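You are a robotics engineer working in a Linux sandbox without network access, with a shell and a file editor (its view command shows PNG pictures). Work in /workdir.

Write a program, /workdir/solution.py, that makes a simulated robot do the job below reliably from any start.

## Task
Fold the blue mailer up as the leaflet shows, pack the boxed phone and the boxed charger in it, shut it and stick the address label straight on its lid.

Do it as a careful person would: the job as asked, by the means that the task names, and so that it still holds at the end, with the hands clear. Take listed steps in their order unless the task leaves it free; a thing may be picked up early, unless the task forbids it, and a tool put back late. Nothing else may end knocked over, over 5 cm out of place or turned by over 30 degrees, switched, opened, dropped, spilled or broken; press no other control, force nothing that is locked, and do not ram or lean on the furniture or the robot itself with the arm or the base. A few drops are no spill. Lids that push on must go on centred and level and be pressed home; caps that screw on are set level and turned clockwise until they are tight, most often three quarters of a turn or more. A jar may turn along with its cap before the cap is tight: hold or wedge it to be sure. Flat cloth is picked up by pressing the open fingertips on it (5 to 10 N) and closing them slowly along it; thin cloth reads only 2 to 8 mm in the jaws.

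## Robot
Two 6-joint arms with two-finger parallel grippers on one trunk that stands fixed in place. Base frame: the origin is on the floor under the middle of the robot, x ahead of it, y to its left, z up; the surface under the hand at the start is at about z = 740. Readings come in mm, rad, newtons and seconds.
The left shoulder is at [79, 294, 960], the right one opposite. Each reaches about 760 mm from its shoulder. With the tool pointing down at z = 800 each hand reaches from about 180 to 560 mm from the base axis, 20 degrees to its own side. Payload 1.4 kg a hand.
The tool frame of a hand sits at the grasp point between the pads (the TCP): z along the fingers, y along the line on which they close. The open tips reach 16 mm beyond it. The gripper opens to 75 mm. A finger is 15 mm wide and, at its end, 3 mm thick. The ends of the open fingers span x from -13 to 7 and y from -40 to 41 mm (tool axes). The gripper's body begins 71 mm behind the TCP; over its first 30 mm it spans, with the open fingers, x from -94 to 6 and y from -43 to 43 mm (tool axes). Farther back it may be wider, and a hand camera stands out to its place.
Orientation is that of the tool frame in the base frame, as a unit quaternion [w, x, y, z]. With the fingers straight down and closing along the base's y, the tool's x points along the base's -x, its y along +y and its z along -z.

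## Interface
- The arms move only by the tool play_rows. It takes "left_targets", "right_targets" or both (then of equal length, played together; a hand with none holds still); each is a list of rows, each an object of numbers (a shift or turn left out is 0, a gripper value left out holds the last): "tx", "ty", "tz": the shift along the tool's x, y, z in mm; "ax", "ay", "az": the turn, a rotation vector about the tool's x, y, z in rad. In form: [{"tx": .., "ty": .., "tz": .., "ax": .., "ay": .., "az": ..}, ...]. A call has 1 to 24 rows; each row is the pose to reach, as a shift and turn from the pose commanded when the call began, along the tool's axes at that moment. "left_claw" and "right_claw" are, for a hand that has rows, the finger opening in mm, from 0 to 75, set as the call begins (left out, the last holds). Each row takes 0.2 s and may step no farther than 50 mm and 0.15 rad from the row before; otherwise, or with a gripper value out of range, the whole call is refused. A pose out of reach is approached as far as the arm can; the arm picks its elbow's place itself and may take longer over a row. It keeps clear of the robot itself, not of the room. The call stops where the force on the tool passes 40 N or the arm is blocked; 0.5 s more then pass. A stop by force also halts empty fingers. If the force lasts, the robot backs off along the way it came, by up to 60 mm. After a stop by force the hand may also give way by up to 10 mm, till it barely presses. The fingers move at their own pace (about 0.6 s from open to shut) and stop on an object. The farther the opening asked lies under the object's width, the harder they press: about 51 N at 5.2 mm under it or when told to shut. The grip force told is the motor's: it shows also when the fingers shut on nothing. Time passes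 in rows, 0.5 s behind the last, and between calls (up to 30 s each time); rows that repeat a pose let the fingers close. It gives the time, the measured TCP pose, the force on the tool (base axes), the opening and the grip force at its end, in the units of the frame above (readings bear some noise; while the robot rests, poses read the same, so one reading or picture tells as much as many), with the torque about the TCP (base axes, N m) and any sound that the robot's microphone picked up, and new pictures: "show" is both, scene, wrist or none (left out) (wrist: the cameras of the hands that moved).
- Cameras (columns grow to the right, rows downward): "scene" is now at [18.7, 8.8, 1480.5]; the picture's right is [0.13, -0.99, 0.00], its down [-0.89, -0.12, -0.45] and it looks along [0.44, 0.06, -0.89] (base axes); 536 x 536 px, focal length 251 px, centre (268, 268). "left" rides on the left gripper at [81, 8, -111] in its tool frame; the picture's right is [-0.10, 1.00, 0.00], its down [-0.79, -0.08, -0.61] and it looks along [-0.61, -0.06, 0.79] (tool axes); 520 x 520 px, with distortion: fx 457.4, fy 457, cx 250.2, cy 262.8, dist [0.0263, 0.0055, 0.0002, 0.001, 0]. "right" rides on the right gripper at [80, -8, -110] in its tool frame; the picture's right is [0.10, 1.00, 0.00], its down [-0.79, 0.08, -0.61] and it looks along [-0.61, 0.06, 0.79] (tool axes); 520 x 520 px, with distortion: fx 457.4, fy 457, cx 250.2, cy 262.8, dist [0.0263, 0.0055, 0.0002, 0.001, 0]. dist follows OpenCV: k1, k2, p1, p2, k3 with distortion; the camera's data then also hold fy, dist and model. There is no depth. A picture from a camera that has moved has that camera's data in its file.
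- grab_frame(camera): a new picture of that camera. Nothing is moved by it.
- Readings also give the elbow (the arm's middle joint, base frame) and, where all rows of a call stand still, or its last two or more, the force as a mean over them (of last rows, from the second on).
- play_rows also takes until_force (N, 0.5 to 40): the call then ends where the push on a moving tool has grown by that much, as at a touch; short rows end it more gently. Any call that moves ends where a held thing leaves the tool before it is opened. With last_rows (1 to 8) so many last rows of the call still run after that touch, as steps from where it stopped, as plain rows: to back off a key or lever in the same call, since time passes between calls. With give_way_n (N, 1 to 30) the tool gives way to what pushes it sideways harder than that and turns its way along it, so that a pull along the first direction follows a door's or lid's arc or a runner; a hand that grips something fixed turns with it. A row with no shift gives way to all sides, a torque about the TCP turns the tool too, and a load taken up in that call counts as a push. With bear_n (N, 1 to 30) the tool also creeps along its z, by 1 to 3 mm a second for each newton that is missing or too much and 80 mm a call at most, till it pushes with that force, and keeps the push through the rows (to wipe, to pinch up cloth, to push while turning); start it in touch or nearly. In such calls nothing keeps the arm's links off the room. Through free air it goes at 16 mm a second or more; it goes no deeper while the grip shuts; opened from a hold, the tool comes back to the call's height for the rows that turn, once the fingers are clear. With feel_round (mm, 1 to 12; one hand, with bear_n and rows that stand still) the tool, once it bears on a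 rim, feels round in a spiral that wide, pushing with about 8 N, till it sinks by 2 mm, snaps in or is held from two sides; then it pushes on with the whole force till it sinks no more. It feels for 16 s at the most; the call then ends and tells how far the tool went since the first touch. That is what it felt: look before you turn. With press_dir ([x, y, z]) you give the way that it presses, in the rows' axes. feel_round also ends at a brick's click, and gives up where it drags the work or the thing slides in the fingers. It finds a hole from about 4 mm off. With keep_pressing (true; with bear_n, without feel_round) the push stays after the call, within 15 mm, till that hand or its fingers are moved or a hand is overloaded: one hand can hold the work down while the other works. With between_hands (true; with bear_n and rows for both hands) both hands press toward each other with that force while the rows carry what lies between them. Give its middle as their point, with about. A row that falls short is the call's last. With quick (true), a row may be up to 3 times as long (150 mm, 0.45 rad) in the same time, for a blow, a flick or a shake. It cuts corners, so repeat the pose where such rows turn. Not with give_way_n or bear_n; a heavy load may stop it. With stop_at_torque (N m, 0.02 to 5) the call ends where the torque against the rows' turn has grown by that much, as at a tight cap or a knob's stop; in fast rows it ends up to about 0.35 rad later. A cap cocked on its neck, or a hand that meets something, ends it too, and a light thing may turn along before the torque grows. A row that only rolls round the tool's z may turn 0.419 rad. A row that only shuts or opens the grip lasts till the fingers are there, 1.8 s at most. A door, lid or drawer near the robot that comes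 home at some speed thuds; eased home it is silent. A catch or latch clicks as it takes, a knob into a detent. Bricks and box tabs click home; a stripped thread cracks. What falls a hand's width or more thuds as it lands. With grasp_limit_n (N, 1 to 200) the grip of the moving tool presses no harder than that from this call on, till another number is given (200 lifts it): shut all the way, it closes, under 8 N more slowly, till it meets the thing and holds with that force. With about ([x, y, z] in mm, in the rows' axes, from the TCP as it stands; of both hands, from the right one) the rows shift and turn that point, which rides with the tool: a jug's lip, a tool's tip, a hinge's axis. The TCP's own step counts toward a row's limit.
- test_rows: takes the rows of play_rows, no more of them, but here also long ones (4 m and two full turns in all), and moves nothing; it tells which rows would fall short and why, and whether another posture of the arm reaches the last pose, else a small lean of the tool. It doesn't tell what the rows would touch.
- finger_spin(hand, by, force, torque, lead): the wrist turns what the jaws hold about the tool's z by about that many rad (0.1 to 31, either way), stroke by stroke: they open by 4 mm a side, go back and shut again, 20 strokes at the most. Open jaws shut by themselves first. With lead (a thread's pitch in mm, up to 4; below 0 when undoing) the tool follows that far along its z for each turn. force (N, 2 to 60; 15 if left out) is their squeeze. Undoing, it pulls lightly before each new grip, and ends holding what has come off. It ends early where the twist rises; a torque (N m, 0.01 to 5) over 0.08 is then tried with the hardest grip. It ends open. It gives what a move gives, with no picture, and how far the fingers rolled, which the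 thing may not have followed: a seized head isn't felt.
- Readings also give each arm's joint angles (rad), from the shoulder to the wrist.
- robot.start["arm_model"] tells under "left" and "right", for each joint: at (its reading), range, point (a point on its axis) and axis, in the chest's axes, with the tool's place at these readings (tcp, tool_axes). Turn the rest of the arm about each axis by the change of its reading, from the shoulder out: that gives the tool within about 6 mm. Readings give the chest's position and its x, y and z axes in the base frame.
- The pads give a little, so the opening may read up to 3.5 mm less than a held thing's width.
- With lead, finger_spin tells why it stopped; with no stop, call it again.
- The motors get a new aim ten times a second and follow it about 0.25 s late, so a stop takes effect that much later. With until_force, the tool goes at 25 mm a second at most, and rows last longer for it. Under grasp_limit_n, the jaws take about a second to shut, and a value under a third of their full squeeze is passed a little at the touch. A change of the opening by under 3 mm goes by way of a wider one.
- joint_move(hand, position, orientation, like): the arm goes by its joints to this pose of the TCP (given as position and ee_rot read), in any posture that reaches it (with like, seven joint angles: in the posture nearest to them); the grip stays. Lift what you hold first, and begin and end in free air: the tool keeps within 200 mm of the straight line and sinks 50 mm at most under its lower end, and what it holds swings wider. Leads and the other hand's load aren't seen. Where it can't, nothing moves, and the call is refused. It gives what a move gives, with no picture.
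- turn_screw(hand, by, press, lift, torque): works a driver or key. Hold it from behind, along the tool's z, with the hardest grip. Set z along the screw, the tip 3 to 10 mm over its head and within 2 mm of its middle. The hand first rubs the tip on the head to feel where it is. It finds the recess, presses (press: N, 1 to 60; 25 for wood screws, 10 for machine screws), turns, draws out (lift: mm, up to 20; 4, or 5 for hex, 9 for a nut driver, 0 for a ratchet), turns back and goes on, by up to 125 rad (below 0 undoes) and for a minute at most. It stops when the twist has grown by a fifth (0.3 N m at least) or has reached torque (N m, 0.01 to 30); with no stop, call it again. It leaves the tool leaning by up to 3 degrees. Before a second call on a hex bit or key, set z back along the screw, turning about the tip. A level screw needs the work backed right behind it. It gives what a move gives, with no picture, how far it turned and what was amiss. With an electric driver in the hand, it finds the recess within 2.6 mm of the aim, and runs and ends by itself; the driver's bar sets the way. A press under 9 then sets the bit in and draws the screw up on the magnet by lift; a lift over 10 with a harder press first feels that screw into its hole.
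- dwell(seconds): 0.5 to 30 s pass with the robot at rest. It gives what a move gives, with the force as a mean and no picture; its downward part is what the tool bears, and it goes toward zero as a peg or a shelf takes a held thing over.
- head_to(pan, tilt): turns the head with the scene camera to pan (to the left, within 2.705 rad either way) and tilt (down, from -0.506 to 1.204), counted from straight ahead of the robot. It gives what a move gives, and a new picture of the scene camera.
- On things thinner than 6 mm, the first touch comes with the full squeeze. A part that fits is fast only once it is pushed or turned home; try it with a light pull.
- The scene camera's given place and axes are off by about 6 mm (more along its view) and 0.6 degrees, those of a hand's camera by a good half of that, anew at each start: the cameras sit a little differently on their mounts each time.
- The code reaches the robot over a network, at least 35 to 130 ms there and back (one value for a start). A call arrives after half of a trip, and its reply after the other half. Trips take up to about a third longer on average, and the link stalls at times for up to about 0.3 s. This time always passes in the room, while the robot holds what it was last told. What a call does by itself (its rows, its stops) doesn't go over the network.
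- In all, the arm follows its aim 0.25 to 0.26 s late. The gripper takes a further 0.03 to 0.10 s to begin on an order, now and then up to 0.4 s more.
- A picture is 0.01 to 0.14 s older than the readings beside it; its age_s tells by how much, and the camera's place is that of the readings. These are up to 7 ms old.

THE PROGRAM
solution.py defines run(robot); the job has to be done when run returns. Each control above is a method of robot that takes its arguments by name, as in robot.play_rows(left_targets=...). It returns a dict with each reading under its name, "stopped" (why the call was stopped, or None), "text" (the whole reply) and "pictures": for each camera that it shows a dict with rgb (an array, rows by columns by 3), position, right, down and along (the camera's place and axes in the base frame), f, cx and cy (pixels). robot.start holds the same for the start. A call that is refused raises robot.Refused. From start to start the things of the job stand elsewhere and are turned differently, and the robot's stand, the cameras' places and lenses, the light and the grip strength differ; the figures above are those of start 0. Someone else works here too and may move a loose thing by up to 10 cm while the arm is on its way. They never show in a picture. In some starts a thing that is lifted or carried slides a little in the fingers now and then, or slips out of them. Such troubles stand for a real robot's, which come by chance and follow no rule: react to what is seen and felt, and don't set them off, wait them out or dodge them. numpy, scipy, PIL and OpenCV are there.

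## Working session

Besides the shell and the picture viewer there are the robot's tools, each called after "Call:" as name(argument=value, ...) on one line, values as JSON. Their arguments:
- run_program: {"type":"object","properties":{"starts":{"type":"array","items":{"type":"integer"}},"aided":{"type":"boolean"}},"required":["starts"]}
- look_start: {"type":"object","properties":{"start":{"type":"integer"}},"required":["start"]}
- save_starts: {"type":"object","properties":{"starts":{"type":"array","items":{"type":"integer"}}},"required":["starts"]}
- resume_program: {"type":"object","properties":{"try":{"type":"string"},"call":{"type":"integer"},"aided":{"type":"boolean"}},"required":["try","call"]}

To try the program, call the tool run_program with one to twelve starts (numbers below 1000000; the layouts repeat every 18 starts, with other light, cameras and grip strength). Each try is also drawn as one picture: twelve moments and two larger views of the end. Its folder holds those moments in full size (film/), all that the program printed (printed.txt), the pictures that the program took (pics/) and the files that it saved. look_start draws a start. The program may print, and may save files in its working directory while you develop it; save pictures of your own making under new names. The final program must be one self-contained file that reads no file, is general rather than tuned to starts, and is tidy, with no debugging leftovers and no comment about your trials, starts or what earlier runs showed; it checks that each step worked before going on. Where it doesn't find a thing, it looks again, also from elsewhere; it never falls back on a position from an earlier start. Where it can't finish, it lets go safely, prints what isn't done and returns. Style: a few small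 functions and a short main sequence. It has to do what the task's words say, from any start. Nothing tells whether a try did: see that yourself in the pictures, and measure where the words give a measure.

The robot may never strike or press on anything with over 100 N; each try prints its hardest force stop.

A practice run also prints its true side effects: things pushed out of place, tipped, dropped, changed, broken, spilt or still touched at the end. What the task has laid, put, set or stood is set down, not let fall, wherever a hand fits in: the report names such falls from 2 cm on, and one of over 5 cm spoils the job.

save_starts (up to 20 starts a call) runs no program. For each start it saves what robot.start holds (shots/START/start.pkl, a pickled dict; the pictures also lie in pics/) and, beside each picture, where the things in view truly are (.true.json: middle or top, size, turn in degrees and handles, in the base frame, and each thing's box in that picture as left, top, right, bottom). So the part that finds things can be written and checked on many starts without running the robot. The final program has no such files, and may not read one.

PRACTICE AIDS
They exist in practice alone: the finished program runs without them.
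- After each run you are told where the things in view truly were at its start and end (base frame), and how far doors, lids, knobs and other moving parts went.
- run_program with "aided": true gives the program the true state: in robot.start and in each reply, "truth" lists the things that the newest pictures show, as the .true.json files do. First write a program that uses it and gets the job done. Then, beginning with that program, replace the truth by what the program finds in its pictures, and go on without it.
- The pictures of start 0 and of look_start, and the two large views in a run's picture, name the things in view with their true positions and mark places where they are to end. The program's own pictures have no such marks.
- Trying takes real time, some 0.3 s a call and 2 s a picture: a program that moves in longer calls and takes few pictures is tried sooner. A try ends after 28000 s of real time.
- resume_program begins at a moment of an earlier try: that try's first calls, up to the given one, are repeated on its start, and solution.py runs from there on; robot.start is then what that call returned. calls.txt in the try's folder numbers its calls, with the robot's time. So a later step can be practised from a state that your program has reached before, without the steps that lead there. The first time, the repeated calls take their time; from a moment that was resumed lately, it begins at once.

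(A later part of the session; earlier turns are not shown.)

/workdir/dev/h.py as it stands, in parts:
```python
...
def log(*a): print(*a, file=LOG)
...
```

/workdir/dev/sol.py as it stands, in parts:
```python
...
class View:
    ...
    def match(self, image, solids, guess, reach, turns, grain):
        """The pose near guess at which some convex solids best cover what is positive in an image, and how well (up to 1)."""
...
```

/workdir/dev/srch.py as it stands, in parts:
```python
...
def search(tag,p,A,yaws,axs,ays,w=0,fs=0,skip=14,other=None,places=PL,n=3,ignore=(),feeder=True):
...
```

```bash
cd /workdir; cat src/p5_pack.py src/p6_main.py; cat dev/h.py
```

```text
# ---------------------------------------------------------------- the goods

def footprint(good):
    """Balls that fill a boxed good, in its own frame."""
    length, width, height = good.size
    return np.array([[x, y, height / 2, 16] for x in np.linspace(13 - length / 2, length / 2 - 13, 5) for y in (13 - width / 2, width / 2 - 13)])


def grasps(good):
    return [at([0, 0, 4 + abs(lean) / 10], turn(Z, yaw) @ tilt(0, lean)) for lean in (0, 10, -10, 20, -20) for yaw in (0, 180)]


def best_grasp(cell, good, pose):
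    """The ease and the tool frame of the best grasp of a good that lies at pose."""
    def ease(T):
        return min(space.ease([shift(pose @ T, z=z) for z in (20, 90)]), 10,
                   space.ease([shift(packed_pose(cell.place, good, -90 * np.sign(T[0, 0])) @ T, z=z) for z in (20, 70)], fixed=True))

    space = Space(cell, 'right', 75, without=good)
    space.other = space.other + 1000 * np.r_[Y, 0]
    return max(((ease(T) - k / 4, T) for k, T in enumerate(grasps(good))), key=lambda option: option[0])


def free_spot(cell, good):
    """The nearest pose at which a good is out of the way of the work and easy to pick up; None if it lies so already."""
    def clear(blocks, pose):
        return clearance(blocks, np.c_[apply(pose, balls[:, :3]), balls[:, 3]]).min()

    balls, about = footprint(good), stack(cell.blocks(without=good)[3:])
    work = stack([block(blend(cell.mailer.pose, cell.place, t) @ T, *bounds, 45)
                  for t in (0, .5, 1) for T, bounds in zip(folded(cell.angles).values(), BOUNDS)])
    here = min(clear(about, good.pose), 0) - 2
    steps = sorted(((x, y) for x in range(-300, 301, 30) for y in range(-300, 61, 30)), key=lambda step: np.hypot(*step))
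    for x, y in steps:
        pose, spare = shift(good.pose, x, y), 10 * bool(x or y)
        if (clear(work, pose) > spare and pose[0, 3] > cell.front + 50 + spare and clear(about, pose) > 2 * spare - 5
                and all(clear(about, blend(good.pose, pose, t)) > here for t in np.arange(.1, 1, .1))
                and best_grasp(cell, good, pose)[0] > spare / 2):
            return pose if spare else None
    return None


def slide_good(cell, good, target):
    """Drag a good over the table to the pose target, with a fingertip on its top."""
    space, options = Space(cell, 'right', 0, without=good), []
    for lean, yaw in product((0, -15, 15, -30), range(0, 360, 45)):
        T = at([0, 0, good.size[2] + abs(lean) / 10], turn(Z, yaw) @ tilt(0, lean))
        options.append((min(space.ease([shift(pose @ T, z=z) for pose in (good.pose, target) for z in (25, 60)]), 12) - abs(lean) / 10, T))
    hand, T, way = Hand(cell, 'right', thing=good), max(options, key=lambda option: option[0])[1], inv(good.pose) @ target
    good.sure = False
    hand.travel(shift(T, z=30), 28)
    hand.press(T, -7 * Z)
    push = 3 * way[:3, 3] / np.linalg.norm(way[:3, 3]) - 7 * Z
    hand.go((blend(T, way @ T, .1), push), (way @ T, push), step=10)
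    hand.lift()
    good.pose = target


def in_the_way(cell):
    """The goods that had better lie elsewhere, the outermost first, and where."""
    spots = [(good, free_spot(cell, good)) for good in sorted(cell.goods, key=lambda good: good.pose[1, 3]) if not good.placed]
    return [(good, spot) for good, spot in spots if spot is not None]


def make_room(cell):
    """Slide the goods to where they are out of the way and easy to pick up."""
    if in_the_way(cell):
        for good in cell.goods:
            good.sure = good.placed
        look(cell)
        for _ in range(3):
            for good, spot in in_the_way(cell)[:1]:
                slide_good(cell, good, spot)
                look(cell)


def set_down(cell, good, T, pose):
    """Carry a good that is held by grasp T over the box's walls to a pose, and set it down there."""
    hand, weight = Hand(cell, 'right', thing=Thing(good.name, pose=pose)), good.size[0] / 60 * Z
    hand.travel(shift(T, z=815 - pose[2, 3]), force=weight, without=good)
    hand.go((shift(T, z=10), weight), step=15, settle=1)
    hand.go((shift(T, z=-1), -2 * Z), step=3)
    hand.arm.load = hand.arm.load[:0]
    hand.go(T, jaws=good.size[1] + 9, hold=3)
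    hand.go(shift(T, z=820 - pose[2, 3]), step=25)


def pack(cell, good):
    """Pick a good up by its sides and set it down in the box; if that fails on the way, put it back."""
    def holding():
        return abs(hand.arm.width - good.size[1]) < 5

    release(cell)
    make_room(cell)
    hand, balls, good.sure = Hand(cell, 'right', thing=good), footprint(good), False
    for _ in range(3):
        T = best_grasp(cell, good, good.pose)[1]
        hand.travel(aim_camera('right', 10 * Z, T[:3, :3], 240), 75)
        if find_closely(cell, good, 'right') < 15:
            break
    hand.travel(shift(T, z=30), 75)
    hand.go(T, step=10, settle=1)
    hand.go(T, jaws=0, grip=32, hold=5)
    if not holding():
        raise Trouble(f'the {good.name} is not in the fingers')
    hand.go((shift(T, z=25), good.size[0] / 60 * Z), step=12)
    hand.arm.load = np.c_[apply(inv(T), balls[:, :3]), balls[:, 3]]
    try:
        set_down(cell, good, T, packed_pose(cell.mailer.pose, good, -90 * np.sign(T[0, 0])))
    except Trouble:
        if holding():
            set_down(cell, good, T, good.pose)
        raise


# ---------------------------------------------------------------- the label

FREE = 64       # how much of the label hangs from the fingers


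def at_label(x, z, gape, yaw, lean):
    """The tool frame, in the label's frame, with the lower fingertip x beyond the label's near edge and z above it."""
    return at([x - LABEL[0] / 2, 0, z], tilt(yaw, -lean), np.sign(yaw) * gape / 2)


def over_lid(x, z, yaw, lean, gape=0):
    """The tool frame, in the mailer's frame, with the far fingertip x beyond the lid's middle and z above the lid."""
    return at([x, LABEL_SPOT, LID_TOP + z], tilt(yaw, -lean), -np.sign(yaw) * gape / 2)


def label_plan(cell):
    """The hand's yaw and lean for the label, and the nearest pose of the box at which the hand can lay it so."""
    space, options = Space(cell, 'left', 26, without=cell.label), []
    space.other = space.other - 1000 * np.r_[Y, 0]
    for yaw, lean in ((yaw, lean) for lean in (45, 38, 30) for yaw in (-90, 90)):
        pick = space.ease([cell.label.pose @ at_label(x, z, 26, yaw, lean) for x, z in ((-25, 40), (-12, -12), (45, 75))])
        for y, turned in ((y, turned) for y in range(0, 181, 30) for turned in (0, -10, -20, -30)):
            pose = shift(cell.mailer.pose, y=y) @ frame(turn(Z, turned))
            lay = min(100 * margin('left', pose @ over_lid(*spot, yaw, angle), space.arm.error[:6]) - 4
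                      for *spot, angle in ((-4, 80, lean), (-24, 5, lean), (-24, 5, -6), (0, 0, 0)))
            room = (np.linalg.norm((pose - cell.feeder)[:2, 3]) - 250) / 3
            cost = (45 - lean) / 4 + y / 60 + abs(turned) / 8 + 2 * bool(y or turned)
            options.append((min(pick, lay, room, 10) - cost, yaw, lean, pose))
    return max(options, key=lambda option: option[0])[1:]


def take_label(cell, yaw, lean):
    """Pinch the label by its overhang and peel it off the feeder."""
    def edge(x, z, gape=0):
        return at_label(x, z, gape, yaw, lean)

    hand = Hand(cell, 'left', thing=cell.label)
    for _ in range(3):
        hand.travel(aim_camera('left', -10 * X, tilt(yaw, -lean / 2), 210), 75)
        if find_closely(cell, cell.label, 'left') < 15:
            break
    hand.travel(edge(-25, 40, 26), 26)
    hand.go(edge(-12, -4, 26), step=15, settle=1)
    hand.go(edge(-5, -12, 26), edge(7, -12, 26), step=5, settle=1)
    hand.go(edge(7, -7, 26), edge(10.5, 3, 26), step=4, settle=1)
    for gape in (14, 6, 0):
        hand.go(edge(10.5, 3, gape), jaws=gape, hold=3 * (gape == 0))
    hand.go(edge(14, 15), edge(24, 35), edge(34, 55), edge(45, 75), edge(40, 100), step=6)


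def lay_label(cell, yaw, lean):
    """Touch the label's far end to the lid, lay the rest down behind it, and draw the fingers off it."""
    hand, slope = Hand(cell, 'left'), np.radians(92 - lean)
    x, z, end = LABEL[0] / 2 - FREE * np.cos(slope), FREE * np.sin(slope), LABEL[0] / 2 - FREE
    hand.arm.load = np.array([[side, 0, 16 + along, 14] for side in (-18, 18) for along in (10, 32, 54)], float)
    for _ in range(3):
        hand.travel(over_lid(x, z + 35, yaw, lean))
        if not has_moved(cell, 'left'):
            break
    hand.arm.load = hand.arm.load[:0]
    hand.go(over_lid(x, z + 8, yaw, lean), step=10, settle=1)
    hand.go(over_lid(x, z, yaw, lean), over_lid(end + 12.2, z - 10, yaw, lean), step=3)
    hand.go(over_lid(end + 7, 25, yaw, lean), over_lid(end + 4.5, 14, yaw, lean), step=3)
    hand.go(over_lid(end + 5, 14, yaw, 20), over_lid(end + 7, 14, yaw, -4), step=8)
    hand.go(over_lid(end + 7, 14, yaw, -6, 8), jaws=8)
    for gape in (18, 30, 42):
        hand.go((over_lid(end + 9, 0, yaw, -6, gape), [-2, 0, -8, 0, 4 * gape, 0]), jaws=gape)
    hand.lift(25)


def stick_label(cell):
    release(cell)
    yaw, lean, pose = label_plan(cell)
    if gap(pose, cell.mailer.pose) @ [1, 100] > 5:
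        slide_mailer(cell, pose)
        look(cell)
    park(cell, 'right')
    cell.label.sure = False
    take_label(cell, yaw, lean)
    lay_label(cell, yaw, lean)
    press_label(cell, yaw)


def press_label(cell, yaw):
    """Press the label down all over with both fingertips, pushing the lid a little toward the front."""
    hand, push = Hand(cell, 'left'), np.array([-2.5, 0, -13])
    for gape, y in product((12, 39, 66), (0, 20, -20)):
        T = shift(over_lid(0, 0, yaw, 0), y=y)
        hand.go(shift(T, z=16), jaws=gape, step=12, hold=1)
        hand.go(shift(T, z=-1), (T, .3 * push), (T, push), step=4, hold=2)
        hand.go(hand.pose, shift(hand.pose, z=16), step=8)


# ---------------------------------------------------------------- the job

def find_all(cell, view):
    """Find the flat blank, the room round it, the goods and the label; returns what is missing."""
    pose = match_mailer(view, {}, on_table(400, 60), 300, range(-60, 61, 4))[0]
    pose, score = match_mailer(view, {}, pose, 20, range(-4, 5))
    if score < .5:
        return ['mailer']
    cell.mailer.pose = pose
    find_room(cell, view)
    return find_loose(cell, view)


def working_place(cell):
    """Where the blank lies within reach of both hands, and clear of the feeder, the leaflet and the room's wall.

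    It lies square to the robot, unless that leaves a hand no room between the robot and the flat front wall.
    """
    wall = cell.corner[0] - cell.corner[1] - 550
    left = min(65, apply(cell.feeder, [[-21, -60, 0], [103, -60, 0]])[:, 1].min() - (150 if 1 in cell.seated else 290))
    x = max(cell.front + 95, min(cell.leaflet - (279 if cell.angles['back'] < 25 else 230), np.clip(wall + left + 10, 357, 377)))
    cramped = x < 338 and cell.angles['front'] < 16 and cell.angles['back'] < 25
    return on_table(x - 3 * cramped, min(left, max(x - wall, np.clip(cell.mailer.pose[1, 3], 25, 40))), 17 * cramped)


def hand_views(cell):
    """Show both hands' cameras the flat blank from many sides."""
    views = []
    for hand in SIDE:
        for T in calibration_poses(cell, hand):
            travel(cell, hand, T, 75)
            views.append(View(cell, hand))
        park(cell, hand)
    return views


def learn_arms(cell):
    """Learn from the flat blank how far the arms' readings and the cameras' places are off."""
    seek(cell, find_all)
    before, cell.place = cell.mailer.pose, working_place(cell)
    views = hand_views(cell)
    scene = seek(cell, find_all)
    if gap(before, cell.mailer.pose) @ [1, 100] > 10:
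        raise Trouble('the mailer has moved')
    calibrate(cell, [scene, *views])
    scene.camera = scene.placed(cell.scene_error)
    find_room(cell, scene)
    for thing in (*cell.goods, cell.label):
        thing.sure = False
    find_loose(cell, scene)


def line_up(cell):
    """Slide the mailer to the working place unless it lies near enough, or a half-folded side leaves nothing to take it by."""
    cell.place = working_place(cell)
    for _ in range(3 * all(side in cell.seated or sum(cell.angles[name, side] for name in SIDE_PARTS) < 10 for side in (1, -1))):
        off = *(cell.mailer.pose - cell.place)[:2, 3], heading(cell.mailer.pose) - heading(cell.place)
        if (np.abs(off) < [np.clip(cell.place[0, 3] - 310, 8, 14), 22, 6.5]).all():
            return
        release(cell)
        make_room(cell)
        slide_mailer(cell, cell.place)
        look(cell)


def back_off(cell, hand):
    """Open a hand's fingers a little, and draw them back from the work."""
    arm, idle = cell.arms[hand], np.zeros(6)
    arm.load = arm.load[:0]
    cell.play([{hand: arm.aim}] * 3, **{hand + '_claw': min(arm.width + 10, 75.)})
    if not arm.sure:
        cell.swing(hand, fk(hand, arm.q))
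    away = max(arm.pose @ frame(p=-60 * Z), shift(arm.pose, z=60), key=lambda T: min(margin(hand, T), 0))
    cell.move({hand: [(arm.pose, idle), (away, idle)]}, step=15)


def let_go(cell):
    """Take both hands off the work, the one that holds it last."""
    if cell.held:
        holder = Hand(cell, cell.held[0])
        holder.go((holder.pose, -15 * Z))
    for hand, arm in cell.arms.items():
        if arm.pose[2, 3] < TABLE + 240 and not (cell.held and hand == cell.held[0]):
            back_off(cell, hand)
    release(cell)


def recover(cell, doubt):
    """Let go and take stock after trouble, even if that gives more of it."""
    for _ in range(3):
        with suppress(Trouble):
            let_go(cell)
            return look(cell, doubt)
    raise Trouble('the hands cannot get clear, or a thing is lost')


def prepare(cell):
    for _ in range(3):
        with suppress(Trouble):
            learn_arms(cell)
            return look(cell)
        let_go(cell)
    raise Trouble('not all things could be found')


def step(cell, action, expected, done, tries=7):
    """Repeat an action until it is seen to have worked; expected holds the angles that it should leave."""
    for _ in range(tries):
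        if not done():
            try:
                line_up(cell)
                action()
                cell.angles.update(expected)
                look(cell, expected)
            except Trouble:
                recover(cell, expected)
    if not done():
        raise Trouble('it does not work')


def job(cell):
    """The steps of the job: what each is, its action, the angles that it should leave, and how to tell that it is done."""
    def stands(name, least):
        return lambda: cell.angles[name] >= least

    yield 'start the front wall', partial(pry_front, cell), {'front': 20}, stands('front', 16)
    yield 'raise the back wall', partial(raise_back, cell), {'back': 39, 'front': 10}, stands('back', 25)
    yield 'fold the back wall', partial(fold_back, cell), {'back': 80}, stands('back', 74)
    yield 'lift the front wall', partial(pry_front, cell), {'front': 22, 'back': 78}, stands('front', 18)
    yield 'fold the front wall', partial(fold_front, cell), {'front': 78, 'back': 70}, stands('front', 74)
    for wall, s in (('front', 1), ('front', -1), ('back', -1), ('back', 1)):
        ear = wall + ' ear', s
        yield f'fold the {HAND[s]} {wall} ear', partial(fold_ear, cell, wall, s), {wall: 80, ear: 85}, stands(ear, 72)
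    for s in (1, -1):
        yield (f'fold the {HAND[s]} wall', partial(fold_side, cell, s), {('outer', s): 89.6, 'front': 88, 'back': 88},
               partial(cell.seated.__contains__, s))
    for good in cell.goods:
        yield f'pack the {good.name}', partial(pack, cell, good), {}, partial(getattr, good, 'placed')
    for s in (1, -1):
        yield f'fold the {HAND[s]} wing', partial(fold_wing, cell, s), {('wing', s): 90, 'back': 89}, stands(('wing', s), 82)
    yield 'fold the tuck flap', partial(fold_tuck, cell), {'tuck': 48, 'back': 85}, stands('tuck', 38)
    yield 'shut the lid', partial(shut_lid, cell), {'lid': 91, 'tuck': 88, 'back': 90}, stands('lid', 84)
    yield 'stick the label on', partial(stick_label, cell), {'lid': 91}, lambda: cell.label.placed


def run(robot):
    cell = Cell(robot)
    steps = list(job(cell))
    try:
        prepare(cell)
        while steps:
            step(cell, *steps[0][1:])
            steps.pop(0)
    except (Trouble, robot.Refused) as trouble:
        print(f"Not done: {', '.join(what for what, *_ in steps)} ({trouble}).")
        with suppress(Trouble, robot.Refused):
            let_go(cell)
# ---- dev harness (options set above: UNTIL, RESUME, TRUTH, ...)
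import sys, os, pickle, time, traceback, copy
np.set_printoptions(precision=1, suppress=True, linewidth=250)
OPT = lambda k, d=None: globals().get(k, d)
LOG = open('log.txt', 'w', buffering=1)
def log(*a): print(*a, file=LOG)
AB = {'front wall':'F','back wall':'B','lid':'Lid','tuck flap':'Tk','left front ear':'lfe','right front ear':'rfe','left back ear':'lbe','right back ear':'rbe','left outer wall':'lo','left wall top':'lt','left inner wall':'li','right outer wall':'ro','right wall top':'rt','right inner wall':'ri','left lid wing':'lw','right lid wing':'rw'}
KEY = {'front wall':'front','back wall':'back','lid':'lid','tuck flap':'tuck',**{f'{h} {a}':(b,s) for h,s in SIDE.items() for a,b in (('front ear','front ear'),('back ear','back ear'),('outer wall','outer'),('wall top','top'),('inner wall','inner'),('lid wing','wing'))}}
SHORT = {KEY[k]: v for k, v in AB.items()}
def show(A): return ' '.join(f'{SHORT[k]}={v:.0f}' for k, v in A.items() if abs(v) > 1.5)
class Spy:
    def __init__(s, robot):
        s.r, s.n, s.start, s.Refused, s.T, s.fresh, s.cell, s.clock = robot, 0, robot.start, robot.Refused, {}, {}, None, 0
        s.note(robot.start)
    def note(s, r):
        s.fresh = {t['name']: t for t in r.get('truth', [])}
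        for n, t in s.fresh.items():
            if not n.startswith('blue') and n in s.T:
                a, b = (np.array(x.get('centre', x.get('top', NIL))) for x in (t, s.T[n]))
                if np.abs(a - b).max() > 8 and not (s.cell and max(a.width for a in s.cell.arms.values() if a.grip > 15 or a is s.cell.arms['left']) and any(a.grip > 15 and a.width > 30 for a in s.cell.arms.values())): log('   MOVED', s.n, n, b, '->', a, t.get('yaw'))
        s.T.update(s.fresh); s.clock = r.get('clock', s.clock)
    def __getattr__(s, name):
        def f(**kw):
            try: r = getattr(s.r, name)(**kw)
            except s.Refused as e: s.n += 1; log('   REFUSED', s.n, name, e); raise
            s.n += 1; s.note(r); s.last = r
            extra = [l for l in r['text'].split('\n') if not l.startswith(('left_', 'right_', 'chest', 'head', 'clock', 'taken', 'stops so')) and 'joints allow' not in l]
            if extra: log('   !', s.n, extra)
            return r
        return f
    def angles(s): return {KEY[n[12:]]: t['now'] for n, t in s.T.items() if n[12:] in KEY and n.startswith('blue')}
    def pose(s):
        m = s.T.get('blue mailer')
        if not m: return None
        P, Q = [(0, 0)], [m['centre'][:2]]
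        for n, p in (('front wall', (-51.6, 0)), ('back wall', (51.6, 0)), ('left outer wall', (0, 93.2)), ('right outer wall', (0, -93.2))):
            if 'blue mailer ' + n in s.fresh: P.append(p); Q.append(s.fresh['blue mailer ' + n]['pivot'][:2])
        P, Q = np.array(P, float), np.array(Q, float); a = m['yaw'] + 90; H = (P - P.mean(0)).T @ (Q - Q.mean(0))
        if len(P) > 3: a = np.degrees(np.arctan2(H[0, 1] - H[1, 0], H[0, 0] + H[1, 1]))
        return on_table(*(Q.mean(0) - turn(Z, a)[:2, :2] @ P.mean(0)), a)
    def state(s):
        M = s.pose()
        return '' if M is None else f"M[{M[0,3]:.0f} {M[1,3]:.0f} {heading(M):.1f}]" + (f" t{s.T['blue mailer']['tilt']:.0f}" if s.T['blue mailer']['tilt'] > .5 else '') + ' ' + show(s.angles())
def caller():
    names = [f.name + ':' + str(f.lineno) for f in traceback.extract_stack() if f.name not in ('move', 'play', 'go', 'logged', '_move', 'caller', '<lambda>', 'traced') and f.filename == __file__]
    return '/'.join(n.split(':')[0] for n in names[-2:-1]) + '/' + names[-1]
_move = Rig.move
def logged(cell, paths, **kw):
    try: _move(cell, paths, **kw)
    finally:
      for hand in paths:
        a = cell.arms[hand]; dump('servo.pkl', (cell.robot.n, hand, caller(), a.goal_q, a.q, ik(hand, a.aim), a.way, a.wrench, kw, cell.robot.last[hand + '_contact_force']))
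        M = inv(cell.mailer.pose); p, g = apply(M @ a.pose, 16 * Z), apply(M @ a.goal, 16 * Z)
        log(f'{cell.robot.n:3d} {caller():28s} {hand[0]} {p} e{p-g} w{a.width:.0f} g{a.grip:.0f} r{np.linalg.norm(cell.robot.last[hand+"_contact_force"]):.0f} |', cell.robot.state())
        if OPT('FILM') and any(k in caller() for k in FILM): cell.robot.grab_frame(camera='scene'); cell.robot.grab_frame(camera=hand)
Rig.move = logged
def dump(name, data):
    with open(name, 'ab') as f: pickle.dump(data, f)
def bare(view):
    v = copy.copy(view); v.__dict__ = {k: x for k, x in view.__dict__.items() if k in ('name', 'picture', 'given', 'mount', 'q', 'way', 'camera', 'tint')}
    return v.__dict__
def pose_err(P, M): return f'[{P[0,3]-M[0,3]:.1f} {P[1,3]-M[1,3]:.1f} {heading(P)-heading(M):.1f}]'
_track = track
def track(cell, views, doubt=()):
    t = time.process_time(); rob = cell.robot; pose, A = _track(cell, views, doubt); TA, TM = rob.angles(), rob.pose()
    dump('looks.pkl', dict(n=rob.n, views=[bare(v) for v in views], pose=cell.mailer.pose, angles=dict(cell.angles), doubt=list(doubt), TA=TA, TM=TM, T=rob.T, held=cell.held, arms={h: a.shape for h, a in cell.arms.items()}))
    if TM is None: log(f'{rob.n:3d}   TRACK', pose[:2, 3], f'{heading(pose):.1f}', show(A)); return pose, A
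    log(f'{rob.n:3d}   TRACK {[v.name[0] for v in views]} err', pose_err(pose, TM), ' '.join(f'{SHORT[k]}:{A[k]:.0f}/{v:.0f}' for k, v in TA.items() if abs(A[k] - v) > 3 or k in doubt), f'({time.process_time()-t:.1f}s)')
    if OPT('TRUTH'):
        A = {**A, **TA}
        if gap(pose, TM) @ [1, 100] > 9 or TRUTH > 1: pose = TM
    return pose, A
_calibrate = calibrate
def calibrate(cell, views):
    t = time.process_time(); dump('cal.pkl', dict(views=[bare(v) for v in views], pose=cell.mailer.pose, TM=cell.robot.pose(), start=cell.robot.start))
    r = _calibrate(cell, views); TM = cell.robot.pose()
    log('    CAL', r, TM is not None and pose_err(cell.mailer.pose, TM), f'({time.process_time()-t:.1f}s)'); return r
def keep(cell, k, what):
    rob = cell.robot; cell.robot = None
    dump('states.pkl', dict(k=k, what=what, n=rob.n, cell=pickle.dumps(cell.__dict__ | dict(arms={h: a.__dict__ for h, a in cell.arms.items()}, mailer=cell.mailer.__dict__, label=cell.label.__dict__, goods=[g.__dict__ for g in cell.goods])), T=rob.T, start=rob.start if k == 0 or OPT('RESUME') else None))
    cell.robot = rob
def records(path):
    with open(path, 'rb') as f:
        while f.peek(1): yield pickle.load(f)
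def restore(rob):
    global RESUME
    if isinstance(RESUME, dict): RESUME = RESUME[int(os.getcwd().split('start')[-1].split('_')[0])]
    all_ = list(records(f'/workdir/runs/{RESUME[0]}/states.pkl')); st = [s for s in all_ if s['n'] == RESUME[1]][-1]
    rob.start, rob.n, rob.T = all_[0]['start'], st['n'], st['T']; cell = Cell(rob); d = pickle.loads(st['cell'])
    for h, a in d.pop('arms').items(): cell.arms[h].__dict__.update(a)
    for t, x in zip([cell.mailer, cell.label, *cell.goods], [d.pop('mailer'), d.pop('label'), *d.pop('goods')]): t.__dict__.update(x)
    cell.__dict__.update(d, robot=rob); return cell, st['k']
class Enough(Exception): pass
def _init(s, *a):
    Exception.__init__(s, *a); log('   TROUBLE', *a)
Trouble.__init__ = _init
_find_thing = find_thing
def find_thing(view, thing, *a):
    pose, score = _find_thing(view, thing, *a); log('      find', view.name, thing.name, pose[:3, 3], f'{heading(pose):.0f} score {score:.2f}'); return pose, score
def run(robot):
    rob = Spy(robot); t0 = time.time(); what = 'prepare'
    cell, first = restore(rob) if OPT('RESUME') else (Cell(rob), -1)
    rob.cell = cell
    try:
        if first < 0: prepare(cell)
        if OPT('experiment'): keep(cell, max(first, 0), 'exp'); log('=== exp', rob.n); experiment(cell); raise Enough
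        for k, (what, *task) in enumerate(job(cell)):
            if k < first: continue
            keep(cell, k, what); log(f'=== {k} {what} (call {rob.n}, clock {rob.clock:.0f}, real {time.time()-t0:.0f}, cpu {time.process_time():.0f})', rob.state())
            if k == OPT('UNTIL'): raise Enough
            step(cell, *task, **({'tries': TRIES} if OPT('TRIES') else {}))
        what = 'END'
    except Enough: pass
    except Exception as e:
        log(traceback.format_exc()); what += ' FAILED ' + repr(e)
        with suppress(Exception): let_go(cell)
    keep(cell, 99, 'stop'); log('=== stop', what, rob.state(), [t for n, t in rob.T.items() if 'label' in n]); print(what, rob.n, rob.state())
```

```bash
cd /workdir; python3 dev/sides.py 096; cat dev/sl.sh; cat dev/sides.py
```

```text
55 l@330 S: 0/13/44 0/0/18 R: 0/0/18 0/0/17 54/3/23 54/2/22 91/10/31 B: 92/14/36 92/22/39 92/29/39 92/32/39 92/44/39 91/71/37 88/83/52 F: 88/83/66 89/82/80 Z: 89/80/84 90/69/111 CLICK
55 r@404 S: 0/15/30 0/0/10 R: 0/0/10 0/0/9 50/3/25 51/3/24 90/7/29 B: 92/14/41 92/26/44 92/36/44 92/43/44 92/59/41 86/79/44 88/82/56 F: 88/86/64 89/86/75 Z: 89/86/79 90/70/110 CLICK
56 l@459 S: 0/-2/3 2/14/49 0/0/22 R: 0/0/22 0/0/23 52/3/27 51/3/25 90/7/31 B: 93/12/40 93/20/47 93/28/47 93/39/47 92/52/46 86/68/45 85/68/53 86/64/65 87/62/77 F: 88/70/81 89/71/90 Z: 89/71/94 90/67/113
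56 l@528 F: 90/39/70 88/54/101 89/56/106 Z: 89/58/108 90/62/118
56 l@578 F: 90/41/71 89/41/71 88/54/101 89/57/105 Z: 89/58/107 90/62/118 CLICK
56 r@629 S: 0/15/39 0/0/15 R: 0/0/15 0/0/13 51/3/21 50/4/23 90/6/21 B: 92/13/30 92/19/34 92/27/34 92/44/33 92/69/31 91/86/34 91/87/40 90/88/59 F: 89/87/69 89/86/76 Z: 89/86/79 90/67/113 CLICK
59 l@394 S: 0/13/39 0/0/15 R: 0/0/15 53/3/22 52/3/22 90/5/24 B: 91/14/36 91/22/42 91/30/42 91/36/42 90/50/42 86/71/41 87/69/57 88/66/78 F: 88/70/77 89/69/90 Z: 89/68/94 90/67/112
59 l@462 F: 91/38/72 88/49/99 90/54/106 Z: 89/55/108 90/60/119
59 l@511 F: 90/40/72 89/54/101 89/56/107 Z: 89/57/108 90/61/118
59 l@555 F: 91/40/72 90/40/72 89/54/102 90/56/107 Z: 89/57/108 90/61/118
60 l@322 S: 0/14/38 0/0/14 R: 0/0/14 53/3/23 54/3/22 90/6/25 B: 92/11/35 93/17/42 93/26/43 92/35/43 91/51/43 90/65/45 90/69/64 F: 88/70/79 89/68/92 Z: 89/66/97 90/62/117
60 l@385 F: 90/37/72 89/52/104 89/54/108 Z: 89/54/110 90/59/120
60 l@432 F: 90/37/72 88/37/73 89/52/104 89/54/108 Z: 89/54/110 90/60/120
60 l@474 F: 91/37/72 90/37/72 89/53/105 89/54/107 Z: 89/54/110 90/59/120
61 l@335 S: 0/14/36 0/0/13 R: 0/0/13 53/3/22 91/8/27 B: 93/13/35 93/22/39 93/34/39 93/42/39 92/60/38 92/65/41 91/70/45 91/72/53 91/72/57 90/71/70 F: 88/68/83 89/67/94 Z: 89/65/99 90/62/118
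61 l@398 F: 90/38/72 89/52/103 89/55/107 Z: 89/55/109 90/60/120
61 l@444 F: 90/38/72 89/53/103 89/55/107 Z: 89/55/110 90/60/120
61 l@494 F: 90/38/72 88/38/72 89/53/104 89/54/107 Z: 89/55/110 90/60/120
63 l@412 S: 0/13/38 0/0/14 R: 0/0/14 54/3/21 54/3/20 91/9/26 B: 93/14/33 93/26/36 93/36/36 93/45/36 92/57/36 92/70/34 86/74/40 86/70/53 87/66/72 F: 88/72/77 89/71/90 Z: 89/70/94 90/68/112
63 l@484 F: 90/39/71 88/54/101 89/57/105 Z: 89/57/107 90/62/117
63 l@538 F: 90/40/71 89/40/71 88/56/100 89/58/105 Z: 89/59/107 90/64/116
63 l@592 F: 90/40/71 89/56/102 89/58/105 Z: 89/59/107 90/63/117
64 l@354 S: 0/-2/3 0/0/3 0/13/40 0/0/16 R: 0/0/16 53/3/20 90/5/20 B: 93/11/28 93/20/35 93/32/35 93/48/34 93/60/34 93/66/40 92/69/42 92/71/46 92/69/59 91/67/73 F: 88/64/87 89/62/98 Z: 89/60/103 90/58/121
64 l@432 F: 90/36/72 90/36/73 89/52/105 89/53/109 Z: 90/54/112 90/58/121
64 l@476 F: 90/36/72 89/36/73 89/52/106 89/53/108 Z: 90/54/111 90/60/120
64 l@525 F: 90/36/72 89/36/72 89/53/106 89/53/108 Z: 90/54/112 90/58/121
66 l@363 S: 0/12/42 0/0/17 R: 0/0/17 0/0/19 54/3/21 90/7/26 B: 92/14/36 92/26/39 92/38/39 92/51/39 91/70/37 90/76/40 90/79/45 89/81/51 89/83/56 F: 88/82/65 89/82/79 Z: 89/81/83 90/69/111 CLICK
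66 r@424 S: 0/15/39 0/0/16 R: 0/0/16 52/5/20 52/4/20 90/8/22 B: 92/16/32 92/31/34 92/46/34 92/62/32 87/85/32 88/88/50 F: 88/87/62 89/87/73 Z: 89/86/78 90/68/112 CLICK
67 l@359 S: 0/13/44 0/0/18 R: 0/0/18 0/0/19 52/3/22 53/3/22 90/7/28 B: 92/14/37 92/27/40 92/41/40 91/59/38 91/69/40 90/73/43 90/77/46 90/79/52 89/81/58 F: 88/81/68 89/80/80 Z: 89/79/86 90/68/112 CLICK
67 r@428 S: 0/-2/3 0/14/42 0/0/17 R: 0/0/17 0/0/16 52/3/22 90/7/25 B: 92/14/34 92/26/38 92/36/38 92/44/38 92/52/38 90/73/36 86/78/48 89/84/79 F: 89/82/73 89/83/77 Z: 89/83/81 90/68/112 CLICK
#!/bin/bash
# sl.sh RUN START FROM_CALL TO_CALL 'angles regex' [drop regex]: compact log of a call range, with only some angles
awk -v a=$3 -v b=$4 '($1+0>=a && $1+0<=b) || ($1=="!" && $2+0>=a && $2+0<=b)' /workdir/runs/$1_start$2/log.txt | grep -v "${6:-/travel:\|/press:\|/lift:}" | python3 -c "
import sys,re
for l in sys.stdin:
    l=re.sub(r' +',' ',l.strip()).replace('[ ','[').replace(' ]',']').replace('step/','')
    l=re.sub(r' (\w+)=-?\d+',lambda m:m.group(0) if re.fullmatch('$5',m.group(1)) else '',l)
    l=re.sub(r'(-?\d+)\.(\d?)(?=[ \]])',lambda m:str(round(float(m.group(0)))),l)
    print(l[:170])"
import sys,re,glob
# sides.py RUN [starts]: each side attempt in one line: step letter + outer/top/inner
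for d in sorted(glob.glob(f'/workdir/runs/{sys.argv[1]}_start*')):
    if len(sys.argv)>2 and d.split('start')[-1] not in sys.argv[2:]: continue
    out=[];prev=None;n=0
    for l in open(d+'/log.txt'):
        m=re.match(r'\s*(\d+) (\S+)\s+([lr]) \[(.*?)\] e\[(.*?)\] w(\d+) g(-?\d+)',l)
        if 'click' in l and out: out.append('CLICK')
        if 'TROUBLE' in l and out: out.append('TROUBLE')
        if ('TRACK' in l or l.startswith('===')) and out and prev in ('seat_wall','x'):
            print(d.split('start')[-1],' '.join(out)); out=[];prev=None
        if not m: continue
        f=m[2].split('/')[-1].split(':')[0]
        if f not in ('start_side','raise_side','bend_top','fold_side','seat_wall'): continue
        h=m[3]; a=[int((re.search(rf' {h}{k}=(-?\d+)',l) or [0,0])[1]) for k in 'oti']
        if not out: out.append(f'{h}@{m[1]}')
        if f!=prev: out.append(f[0].upper()+':' if f!='seat_wall' else 'Z:'); n=0
        n+=1; prev=f; t='%d/%d/%d'%tuple(a)
        if f=='start_side' and max(a)<3: continue
        if f=='seat_wall' and n>2: continue
        if out[-1]!=t: out.append(t)
    if out: print(d.split('start')[-1],' '.join(out))
```

```bash
cd /workdir; bash dev/sl.sh 096 61 323 420 '(F|B|lo|lt|li|lfe|lbe)' | cut -c1-170 | head -90
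```

```text
323 TRACK ['s', 'l'] err [2 -1 0] lo:-3/0 lbe:79/79 B:82/83 (1.5s)
326 fold_side/right_wall:1240 l [52 121 121] e[-2 -1 -1] w0 g39 r9 | M[377 11 0] lfe=84 F=79 lbe=79 B=89
327 fold_side/right_wall:1241 l [73 163 137] e[1 1 0] w0 g39 r4 | M[377 11 0] lfe=84 F=79 lbe=79 B=83
330 fold_side/right_wall:1240 l [-65 60 50] e[-1 0 2] w0 g39 r6 | M[377 11 -1] lfe=84 F=93 lbe=79 B=83
331 fold_side/right_wall:1241 l [-81 102 62] e[1 2 -1] w0 g39 r6 | M[377 11 -1] lfe=84 F=84 lbe=79 B=83
335 fold_side/start_side:1259 l [-27 222 7] e[0 1 -1] w30 g0 r3 | M[377 11 -1] lfe=84 F=84 lbe=79 B=83
336 fold_side/start_side:1260 l [-25 206 4] e[2 -3 2] w31 g4 r10 | M[377 11 -1] lfe=84 F=84 lbe=79 B=83
337 fold_side/start_side:1261 l [-25 185 52] e[2 1 -1] w30 g2 r7 | M[377 11 -1] lfe=84 F=84 lt=14 li=36 lbe=79 B=83
338 fold_side/start_side:1263 l [-25 201 69] e[0 4 1] w30 g0 r3 | M[377 11 -1] lfe=84 F=84 li=13 lbe=79 B=83
341 fold_side/raise_side:1287 l [-19 235 2] e[-3 0 -2] w0 g42 r5 | M[377 11 -1] lfe=84 F=84 li=13 lbe=79 B=83
342 fold_side/raise_side:1288 l [-18 225 5] e[-2 0 1] w0 g43 r8 | M[377 11 -1] lfe=84 F=84 li=13 lbe=79 B=83
344 fold_side/raise_side:1289 l [-18 143 79] e[-2 3 -3] w0 g43 r4 | M[377 11 -1] lfe=84 lo=53 F=83 lt=3 li=22 lbe=79 B=80
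346 fold_side/raise_side:1291 l [-17 159 53] e[-1 1 -1] w40 g0 r7 | M[377 11 -1] lfe=84 lo=53 F=83 lt=3 li=22 lbe=79 B=79
347 fold_side/raise_side:1292 l [-15 108 78] e[1 -4 2] w40 g0 r7 | M[377 11 -1] lfe=91 lo=91 F=82 lt=8 li=27 lbe=91 B=77
348 fold_side/bend_top:1310 l [-16 101 76] e[0 -5 1] w40 g0 r7 | M[377 11 -1] lfe=110 lo=93 F=82 lt=13 li=35 lbe=102 B=77
349 fold_side/bend_top:1310 l [-16 99 73] e[0 -3 1] w40 g0 r8 | M[377 11 -1] lfe=112 lo=93 F=82 lt=22 li=39 lbe=103 B=77
350 fold_side/bend_top:1310 l [-16 97 70] e[0 -3 1] w40 g0 r8 | M[377 11 -1] lfe=112 lo=93 F=82 lt=34 li=39 lbe=103 B=77
351 fold_side/bend_top:1310 l [-16 96 68] e[0 -2 1] w40 g0 r8 | M[377 11 -1] lfe=112 lo=93 F=82 lt=42 li=39 lbe=102 B=77
352 fold_side/bend_top:1310 l [-16 96 63] e[0 -1 -2] w40 g0 r8 | M[377 11 -1] lfe=104 lo=92 F=82 lt=60 li=38 lbe=99 B=77
353 fold_side/bend_top:1310 l [-16 97 61] e[0 0 0] w40 g1 r9 | M[377 11 -1] lfe=103 lo=92 F=82 lt=65 li=41 lbe=99 B=77
354 fold_side/bend_top:1310 l [-16 97 59] e[0 0 0] w40 g1 r9 | M[377 11 -1] lfe=98 lo=91 F=82 lt=70 li=45 lbe=99 B=77
355 fold_side/bend_top:1310 l [-16 98 56] e[0 1 -1] w40 g1 r11 | M[377 11 -1] lfe=95 lo=91 F=82 lt=72 li=53 lbe=98 B=78
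356 fold_side/bend_top:1310 l [-15 98 55] e[1 1 2] w40 g2 r9 | M[377 11 -1] lfe=94 lo=91 F=82 lt=72 li=57 lbe=98 B=78
357 fold_side/bend_top:1310 l [-16 100 52] e[0 2 -1] w41 g2 r11 | M[377 11 -1] lfe=90 lo=90 F=82 lt=71 li=70 lbe=95 B=78
358 fold_side:1328 l [-16 85 29] e[0 -3 -2] w40 g0 r7 | M[377 11 -1] lfe=89 lo=88 F=82 lt=68 li=83 lbe=89 B=78
359 fold_side:1329 l [-17 83 28] e[3 -1 2] w25 g1 r5 | M[377 11 -1] lfe=89 lo=89 F=82 lt=67 li=94 lbe=89 B=78
360 fold_side/seat_wall:1338 l [-18 84 26] e[11 -6 5] w22 g2 r5 | M[377 11 -1] lfe=89 lo=89 F=82 lt=65 li=99 lbe=89 B=78
361 fold_side/seat_wall:1339 l [-20 89 28] e[9 -1 -2] w8 g22 r2 | M[376 11 0] lfe=90 lo=90 F=82 lt=62 li=118 lbe=90 B=78
362 fold_side/seat_wall:1345 l [-20 88 30] e[9 -2 0] w14 g2 r5 | M[376 11 0] lfe=90 lo=90 F=82 lt=55 li=117 lbe=90 B=78
363 fold_side/seat_wall:1346 l [-20 89 30] e[9 -1 0] w8 g35 r3 | M[376 11 0] lfe=90 lo=90 F=82 lt=58 li=121 lbe=90 B=78
364 fold_side/seat_wall:1345 l [-20 88 32] e[9 -2 2] w15 g1 r2 | M[376 11 0] lfe=90 lo=90 F=82 lt=54 li=117 lbe=90 B=79
365 fold_side/seat_wall:1346 l [-20 89 32] e[9 -1 2] w8 g32 r1 | M[376 11 0] lfe=90 lo=90 F=82 lt=58 li=122 lbe=90 B=79
366 fold_side/seat_wall:1345 l [-21 88 33] e[8 -2 3] w14 g1 r2 | M[376 11 0] lfe=90 lo=90 F=82 lt=54 li=116 lbe=90 B=79
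367 fold_side/seat_wall:1346 l [-21 90 33] e[8 0 3] w8 g31 r2 | M[376 11 0] lfe=90 lo=90 F=82 lt=58 li=121 lbe=90 B=79
368 fold_side/seat_wall:1345 l [-21 87 34] e[8 -3 4] w14 g1 r0 | M[376 11 0] lfe=90 lo=90 F=82 lt=55 li=116 lbe=90 B=79
369 fold_side/seat_wall:1346 l [-22 89 34] e[7 -1 4] w8 g30 r3 | M[376 11 0] lfe=90 lo=90 F=82 lt=58 li=121 lbe=90 B=79
370 fold_side/seat_wall:1345 l [-22 87 34] e[7 -3 4] w14 g1 r3 | M[376 11 0] lfe=90 lo=90 F=82 lt=55 li=115 lbe=90 B=79
371 fold_side/seat_wall:1346 l [-22 89 34] e[6 -1 4] w8 g33 r1 | M[376 11 0] lfe=90 lo=90 F=82 lt=58 li=121 lbe=90 B=79
372 fold_side/seat_wall:1345 l [-22 88 35] e[7 -2 5] w15 g2 r2 | M[376 11 0] lfe=90 lo=90 F=82 lt=56 li=115 lbe=90 B=79
373 fold_side/seat_wall:1346 l [-23 89 35] e[6 -1 5] w8 g35 r0 | M[376 11 0] lfe=90 lo=90 F=82 lt=59 li=120 lbe=90 B=79
374 fold_side/seat_wall:1345 l [-22 88 35] e[7 -2 5] w14 g1 r3 | M[376 11 0] lfe=90 lo=90 F=82 lt=56 li=114 lbe=90 B=79
375 fold_side/seat_wall:1346 l [-22 90 35] e[6 0 5] w8 g34 r1 | M[376 11 0] lfe=90 lo=90 F=82 lt=59 li=121 lbe=90 B=79
376 fold_side/seat_wall:1345 l [-22 89 35] e[6 -1 5] w14 g0 r2 | M[376 11 0] lfe=90 lo=90 F=82 lt=57 li=116 lbe=90 B=79
377 fold_side/seat_wall:1346 l [-23 90 35] e[6 0 5] w8 g34 r1 | M[376 11 0] lfe=90 lo=90 F=82 lt=59 li=121 lbe=90 B=79
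378 fold_side/seat_wall:1345 l [-22 88 35] e[7 -2 5] w14 g1 r2 | M[376 11 0] lfe=90 lo=90 F=82 lt=57 li=114 lbe=89 B=79
379 fold_side/seat_wall:1346 l [-23 89 35] e[6 -1 5] w8 g35 r1 | M[376 11 0] lfe=90 lo=90 F=82 lt=59 li=120 lbe=90 B=79
380 fold_side/seat_wall:1345 l [-23 88 35] e[6 -2 5] w14 g1 r2 | M[376 11 0] lfe=90 lo=90 F=82 lt=57 li=113 lbe=89 B=79
381 fold_side/seat_wall:1346 l [-23 90 35] e[6 0 5] w8 g36 r1 | M[376 12 0] lfe=90 lo=90 F=82 lt=59 li=120 lbe=90 B=80
382 fold_side/seat_wall:1350 l [-20 87 39] e[3 -3 3] w23 g1 r3 | M[376 12 0] lfe=89 lo=89 F=82 lt=54 li=104 lbe=89 B=80
383 fold_side/seat_wall:1351 l [-36 89 80] e[1 -1 2] w23 g0 r4 | M[376 12 0] lfe=84 lo=52 F=82 lt=38 li=73 lbe=80 B=79
388 TRACK ['s', 'l'] err [2 0 0] lo:51/52 F:83/82 lt:46/38 li:62/72 B:78/79 Lid:3/-0 (7.5s)
390 fold_side/right_wall:1240 l [54 121 122] e[0 -1 0] w0 g39 r11 | M[376 12 0] lfe=84 lo=49 F=82 lt=38 li=72 lbe=84 B=88
391 fold_side/right_wall:1241 l [74 164 138] e[2 2 0] w0 g40 r3 | M[376 12 0] lfe=84 lo=49 F=82 lt=38 li=72 lbe=84 B=83
394 fold_side/right_wall:1240 l [-67 59 50] e[-3 -1 2] w0 g40 r9 | M[376 12 0] lfe=87 lo=48 F=91 lt=40 li=76 lbe=79 B=82
395 fold_side/right_wall:1241 l [-82 102 64] e[0 2 1] w0 g40 r4 | M[376 12 0] lfe=84 lo=48 F=84 lt=38 li=72 lbe=79 B=82
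398 fold_side:1321 l [-17 69 63] e[-1 -2 1] w60 g0 r7 | M[376 12 0] lfe=90 lo=90 F=83 lt=38 li=72 lbe=90 B=79
399 fold_side:1322 l [-16 78 57] e[0 0 0] w40 g0 r3 | M[376 12 0] lfe=89 lo=90 F=82 lt=38 li=72 lbe=89 B=79
400 fold_side:1328 l [-18 88 28] e[-2 0 -2] w41 g0 r3 | M[376 12 0] lfe=89 lo=89 F=82 lt=52 li=103 lbe=89 B=80
401 fold_side:1329 l [-18 83 27] e[2 -1 1] w24 g1 r5 | M[376 12 0] lfe=89 lo=89 F=82 lt=55 li=107 lbe=89 B=80
402 fold_side/seat_wall:1338 l [-22 84 22] e[7 -6 1] w22 g0 r3 | M[376 12 0] lfe=89 lo=89 F=82 lt=55 li=109 lbe=89 B=80
403 fold_side/seat_wall:1339 l [-23 90 23] e[6 0 -7] w8 g36 r9 | M[376 12 0] lfe=90 lo=90 F=82 lt=60 li=120 lbe=90 B=80
404 fold_side/seat_wall:1345 l [-22 88 31] e[7 -2 1] w14 g1 r8 | M[376 12 -1] lfe=90 lo=90 F=82 lt=57 li=115 lbe=90 B=80
405 fold_side/seat_wall:1346 l [-23 89 31] e[6 -1 1] w8 g37 r2 | M[376 12 -1] lfe=90 lo=90 F=82 lt=60 li=120 lbe=90 B=80
406 fold_side/seat_wall:1345 l [-23 88 32] e[6 -2 2] w14 g1 r5 | M[376 12 0] lfe=90 lo=90 F=82 lt=58 li=113 lbe=89 B=80
407 fold_side/seat_wall:1346 l [-23 90 32] e[6 0 2] w8 g36 r3 | M[376 12 0] lfe=90 lo=90 F=82 lt=60 li=119 lbe=90 B=80
408 fold_side/seat_wall:1345 l [-23 89 32] e[6 -1 2] w14 g0 r3 | M[376 12 0] lfe=90 lo=90 F=82 lt=59 li=114 lbe=90 B=80
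409 fold_side/seat_wall:1346 l [-24 90 32] e[5 0 2] w8 g36 r2 | M[376 12 -1] lfe=90 lo=90 F=82 lt=60 li=119 lbe=90 B=80
410 fold_side/seat_wall:1345 l [-24 89 32] e[5 -1 2] w14 g1 r4 | M[376 12 -1] lfe=90 lo=90 F=82 lt=59 li=114 lbe=90 B=80
411 fold_side/seat_wall:1346 l [-24 90 32] e[5 0 2] w8 g36 r1 | M[376 12 -1] lfe=90 lo=90 F=82 lt=61 li=119 lbe=90 B=80
412 fold_side/seat_wall:1345 l [-24 88 33] e[5 -2 3] w14 g1 r3 | M[376 12 -1] lfe=90 lo=90 F=82 lt=59 li=113 lbe=89 B=80
413 fold_side/seat_wall:1346 l [-24 89 33] e[4 -1 3] w8 g37 r3 | M[376 12 -1] lfe=90 lo=90 F=82 lt=60 li=119 lbe=90 B=80
414 fold_side/seat_wall:1345 l [-24 89 33] e[5 -1 3] w15 g1 r4 | M[376 12 -1] lfe=90 lo=90 F=82 lt=59 li=114 lbe=90 B=80
415 fold_side/seat_wall:1346 l [-24 90 33] e[5 0 3] w8 g36 r4 | M[376 12 -1] lfe=90 lo=90 F=82 lt=61 li=119 lbe=90 B=80
416 fold_side/seat_wall:1345 l [-25 89 33] e[4 -1 3] w14 g0 r4 | M[376 12 -1] lfe=90 lo=90 F=82 lt=59 li=114 lbe=89 B=80
417 fold_side/seat_wall:1346 l [-24 90 33] e[5 0 3] w8 g26 r3 | M[376 12 -1] lfe=90 lo=90 F=82 lt=60 li=119 lbe=90 B=80
418 fold_side/seat_wall:1348 l [-25 93 28] e[4 3 4] w8 g26 r30 | M[376 12 -1] lfe=90 lo=90 F=82 lt=61 li=118 lbe=90 B=80
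419 fold_side/seat_wall:1349 l [-24 91 33] e[2 -3 6] w8 g26 r5 | M[376 12 -1] lfe=90 lo=90 F=82 lt=61 li=118 lbe=90 B=80
420 fold_side/seat_wall:1345 l [-24 90 33] e[5 0 3] w14 g1 r2 | M[376 12 -1] lfe=90 lo=90 F=82 lt=60 li=113 lbe=89 B=80
```

```bash
cd /workdir; cat > dev/sides2.py <<'EOF'
import sys,re,glob
# sides2.py RUN..: first side attempt: F/B at start, after arc, upright, end of bend_top; lt max; click
for run in sys.argv[1:]:
  for d in sorted(glob.glob(f'/workdir/runs/{run}_start*')):
    rows=[];click=None;hand=None
    for l in open(d+'/log.txt'):
        m=re.match(r'\s*(\d+) (\S+)\s+([lr]) \[(.*?)\] e\[(.*?)\] w(\d+) g(-?\d+)',l)
        if 'click' in l and rows and click is None: click=len([r for r in rows if r[0]=='seat_wall'])
        if ('TRACK' in l or l.startswith('===')) and rows and rows[-1][0]=='seat_wall': break
        if not m: continue
        f=m[2].split('/')[-1].split(':')[0]
        if f not in ('start_side','raise_side','bend_top','fold_side','seat_wall'): continue
        h=m[3]; g=lambda k:int((re.search(rf' {k}=(-?\d+)',l) or [0,0])[1])
        rows.append((f,g('F'),g('B'),g(h+'t'),g(h+'fe'),g(h+'be'),g(h+'o'),int(m[7])))
    if not rows: continue
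    def last(f): 
        r=[x for x in rows if x[0]==f]; return r[-1] if r else None
    rs=[x for x in rows if x[0]=='raise_side']; bt=[x for x in rows if x[0]=='bend_top']
    if not bt: continue
    print(run,d.split('start')[-1],'ears %d/%d'%rs[0][4:6],'F',[x[1] for x in rs[::2]+bt[1::3]],'B',[x[2] for x in rs[::2]+bt[1::3]],'lt max',max(x[3] for x in bt),'click',click)
EOF
python3 dev/sides2.py 095 096
```

```text
095 36 ears 83/81 F [83, 83, 82, 82, 82, 82, 81] B [84, 84, 81, 80, 80, 80, 80] lt max 80 click 13
095 37 ears 83/82 F [83, 83, 82, 82, 82] B [84, 84, 83, 83, 83] lt max 9 click None
095 39 ears 83/85 F [83, 83, 82, 82, 82, 82, 82] B [83, 83, 83, 82, 82, 82, 82] lt max 80 click 8
095 42 ears 85/84 F [86, 86, 86, 86, 86] B [82, 82, 82, 82, 82] lt max 0 click None
095 44 ears 80/87 F [84, 84, 81, 81, 81, 72, 63, 57] B [83, 83, 83, 83, 82, 72, 62, 55] lt max 12 click None
095 45 ears 84/84 F [83, 83, 83, 83, 83, 83, 83, 83, 83] B [83, 83, 83, 83, 83, 83, 83, 83, 83] lt max 10 click None
095 47 ears 82/88 F [88, 88, 86, 86, 85, 85, 84, 84, 85, 85, 85, 85, 84, 85, 85, 85] B [84, 84, 84, 84, 82, 82, 82, 82, 83, 83, 83, 83, 83, 83, 83, 84] lt max 108 click None
095 49 ears 88/82 F [83, 83, 83, 83, 83] B [85, 85, 85, 85, 85] lt max 100 click None
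095 50 ears 84/81 F [85, 85, 84, 83, 83, 83, 83, 83, 83] B [84, 84, 81, 81, 80, 80, 80, 81, 81] lt max 80 click 8
095 52 ears 83/81 F [83, 83, 82, 81, 81, 81, 81] B [83, 83, 80, 80, 80, 80, 80] lt max 79 click 12
096 55 ears 83/83 F [83, 82, 82, 82, 82] B [84, 83, 81, 81, 81] lt max 83 click 16
096 56 ears 83/81 F [83, 82, 81, 81, 81, 81] B [84, 82, 80, 80, 80, 80] lt max 68 click None
096 59 ears 87/80 F [84, 84, 84, 84, 83, 83] B [82, 80, 78, 78, 78, 78] lt max 71 click None
096 60 ears 80/82 F [82, 80, 78, 78, 78] B [83, 81, 79, 79, 79] lt max 69 click None
096 61 ears 84/79 F [84, 83, 82, 82, 82, 82] B [83, 80, 77, 77, 77, 78] lt max 72 click None
096 63 ears 85/81 F [83, 82, 82, 82, 82, 82] B [83, 81, 79, 79, 79, 79] lt max 74 click None
096 64 ears 83/78 F [82, 82, 81, 81, 80, 80] B [82, 79, 76, 76, 76, 76] lt max 71 click None
096 66 ears 84/82 F [84, 83, 83, 82, 82, 82] B [84, 82, 80, 80, 80, 81] lt max 83 click 6
096 67 ears 83/81 F [84, 83, 82, 82, 82, 82] B [84, 82, 80, 80, 80, 80] lt max 81 click 12
```

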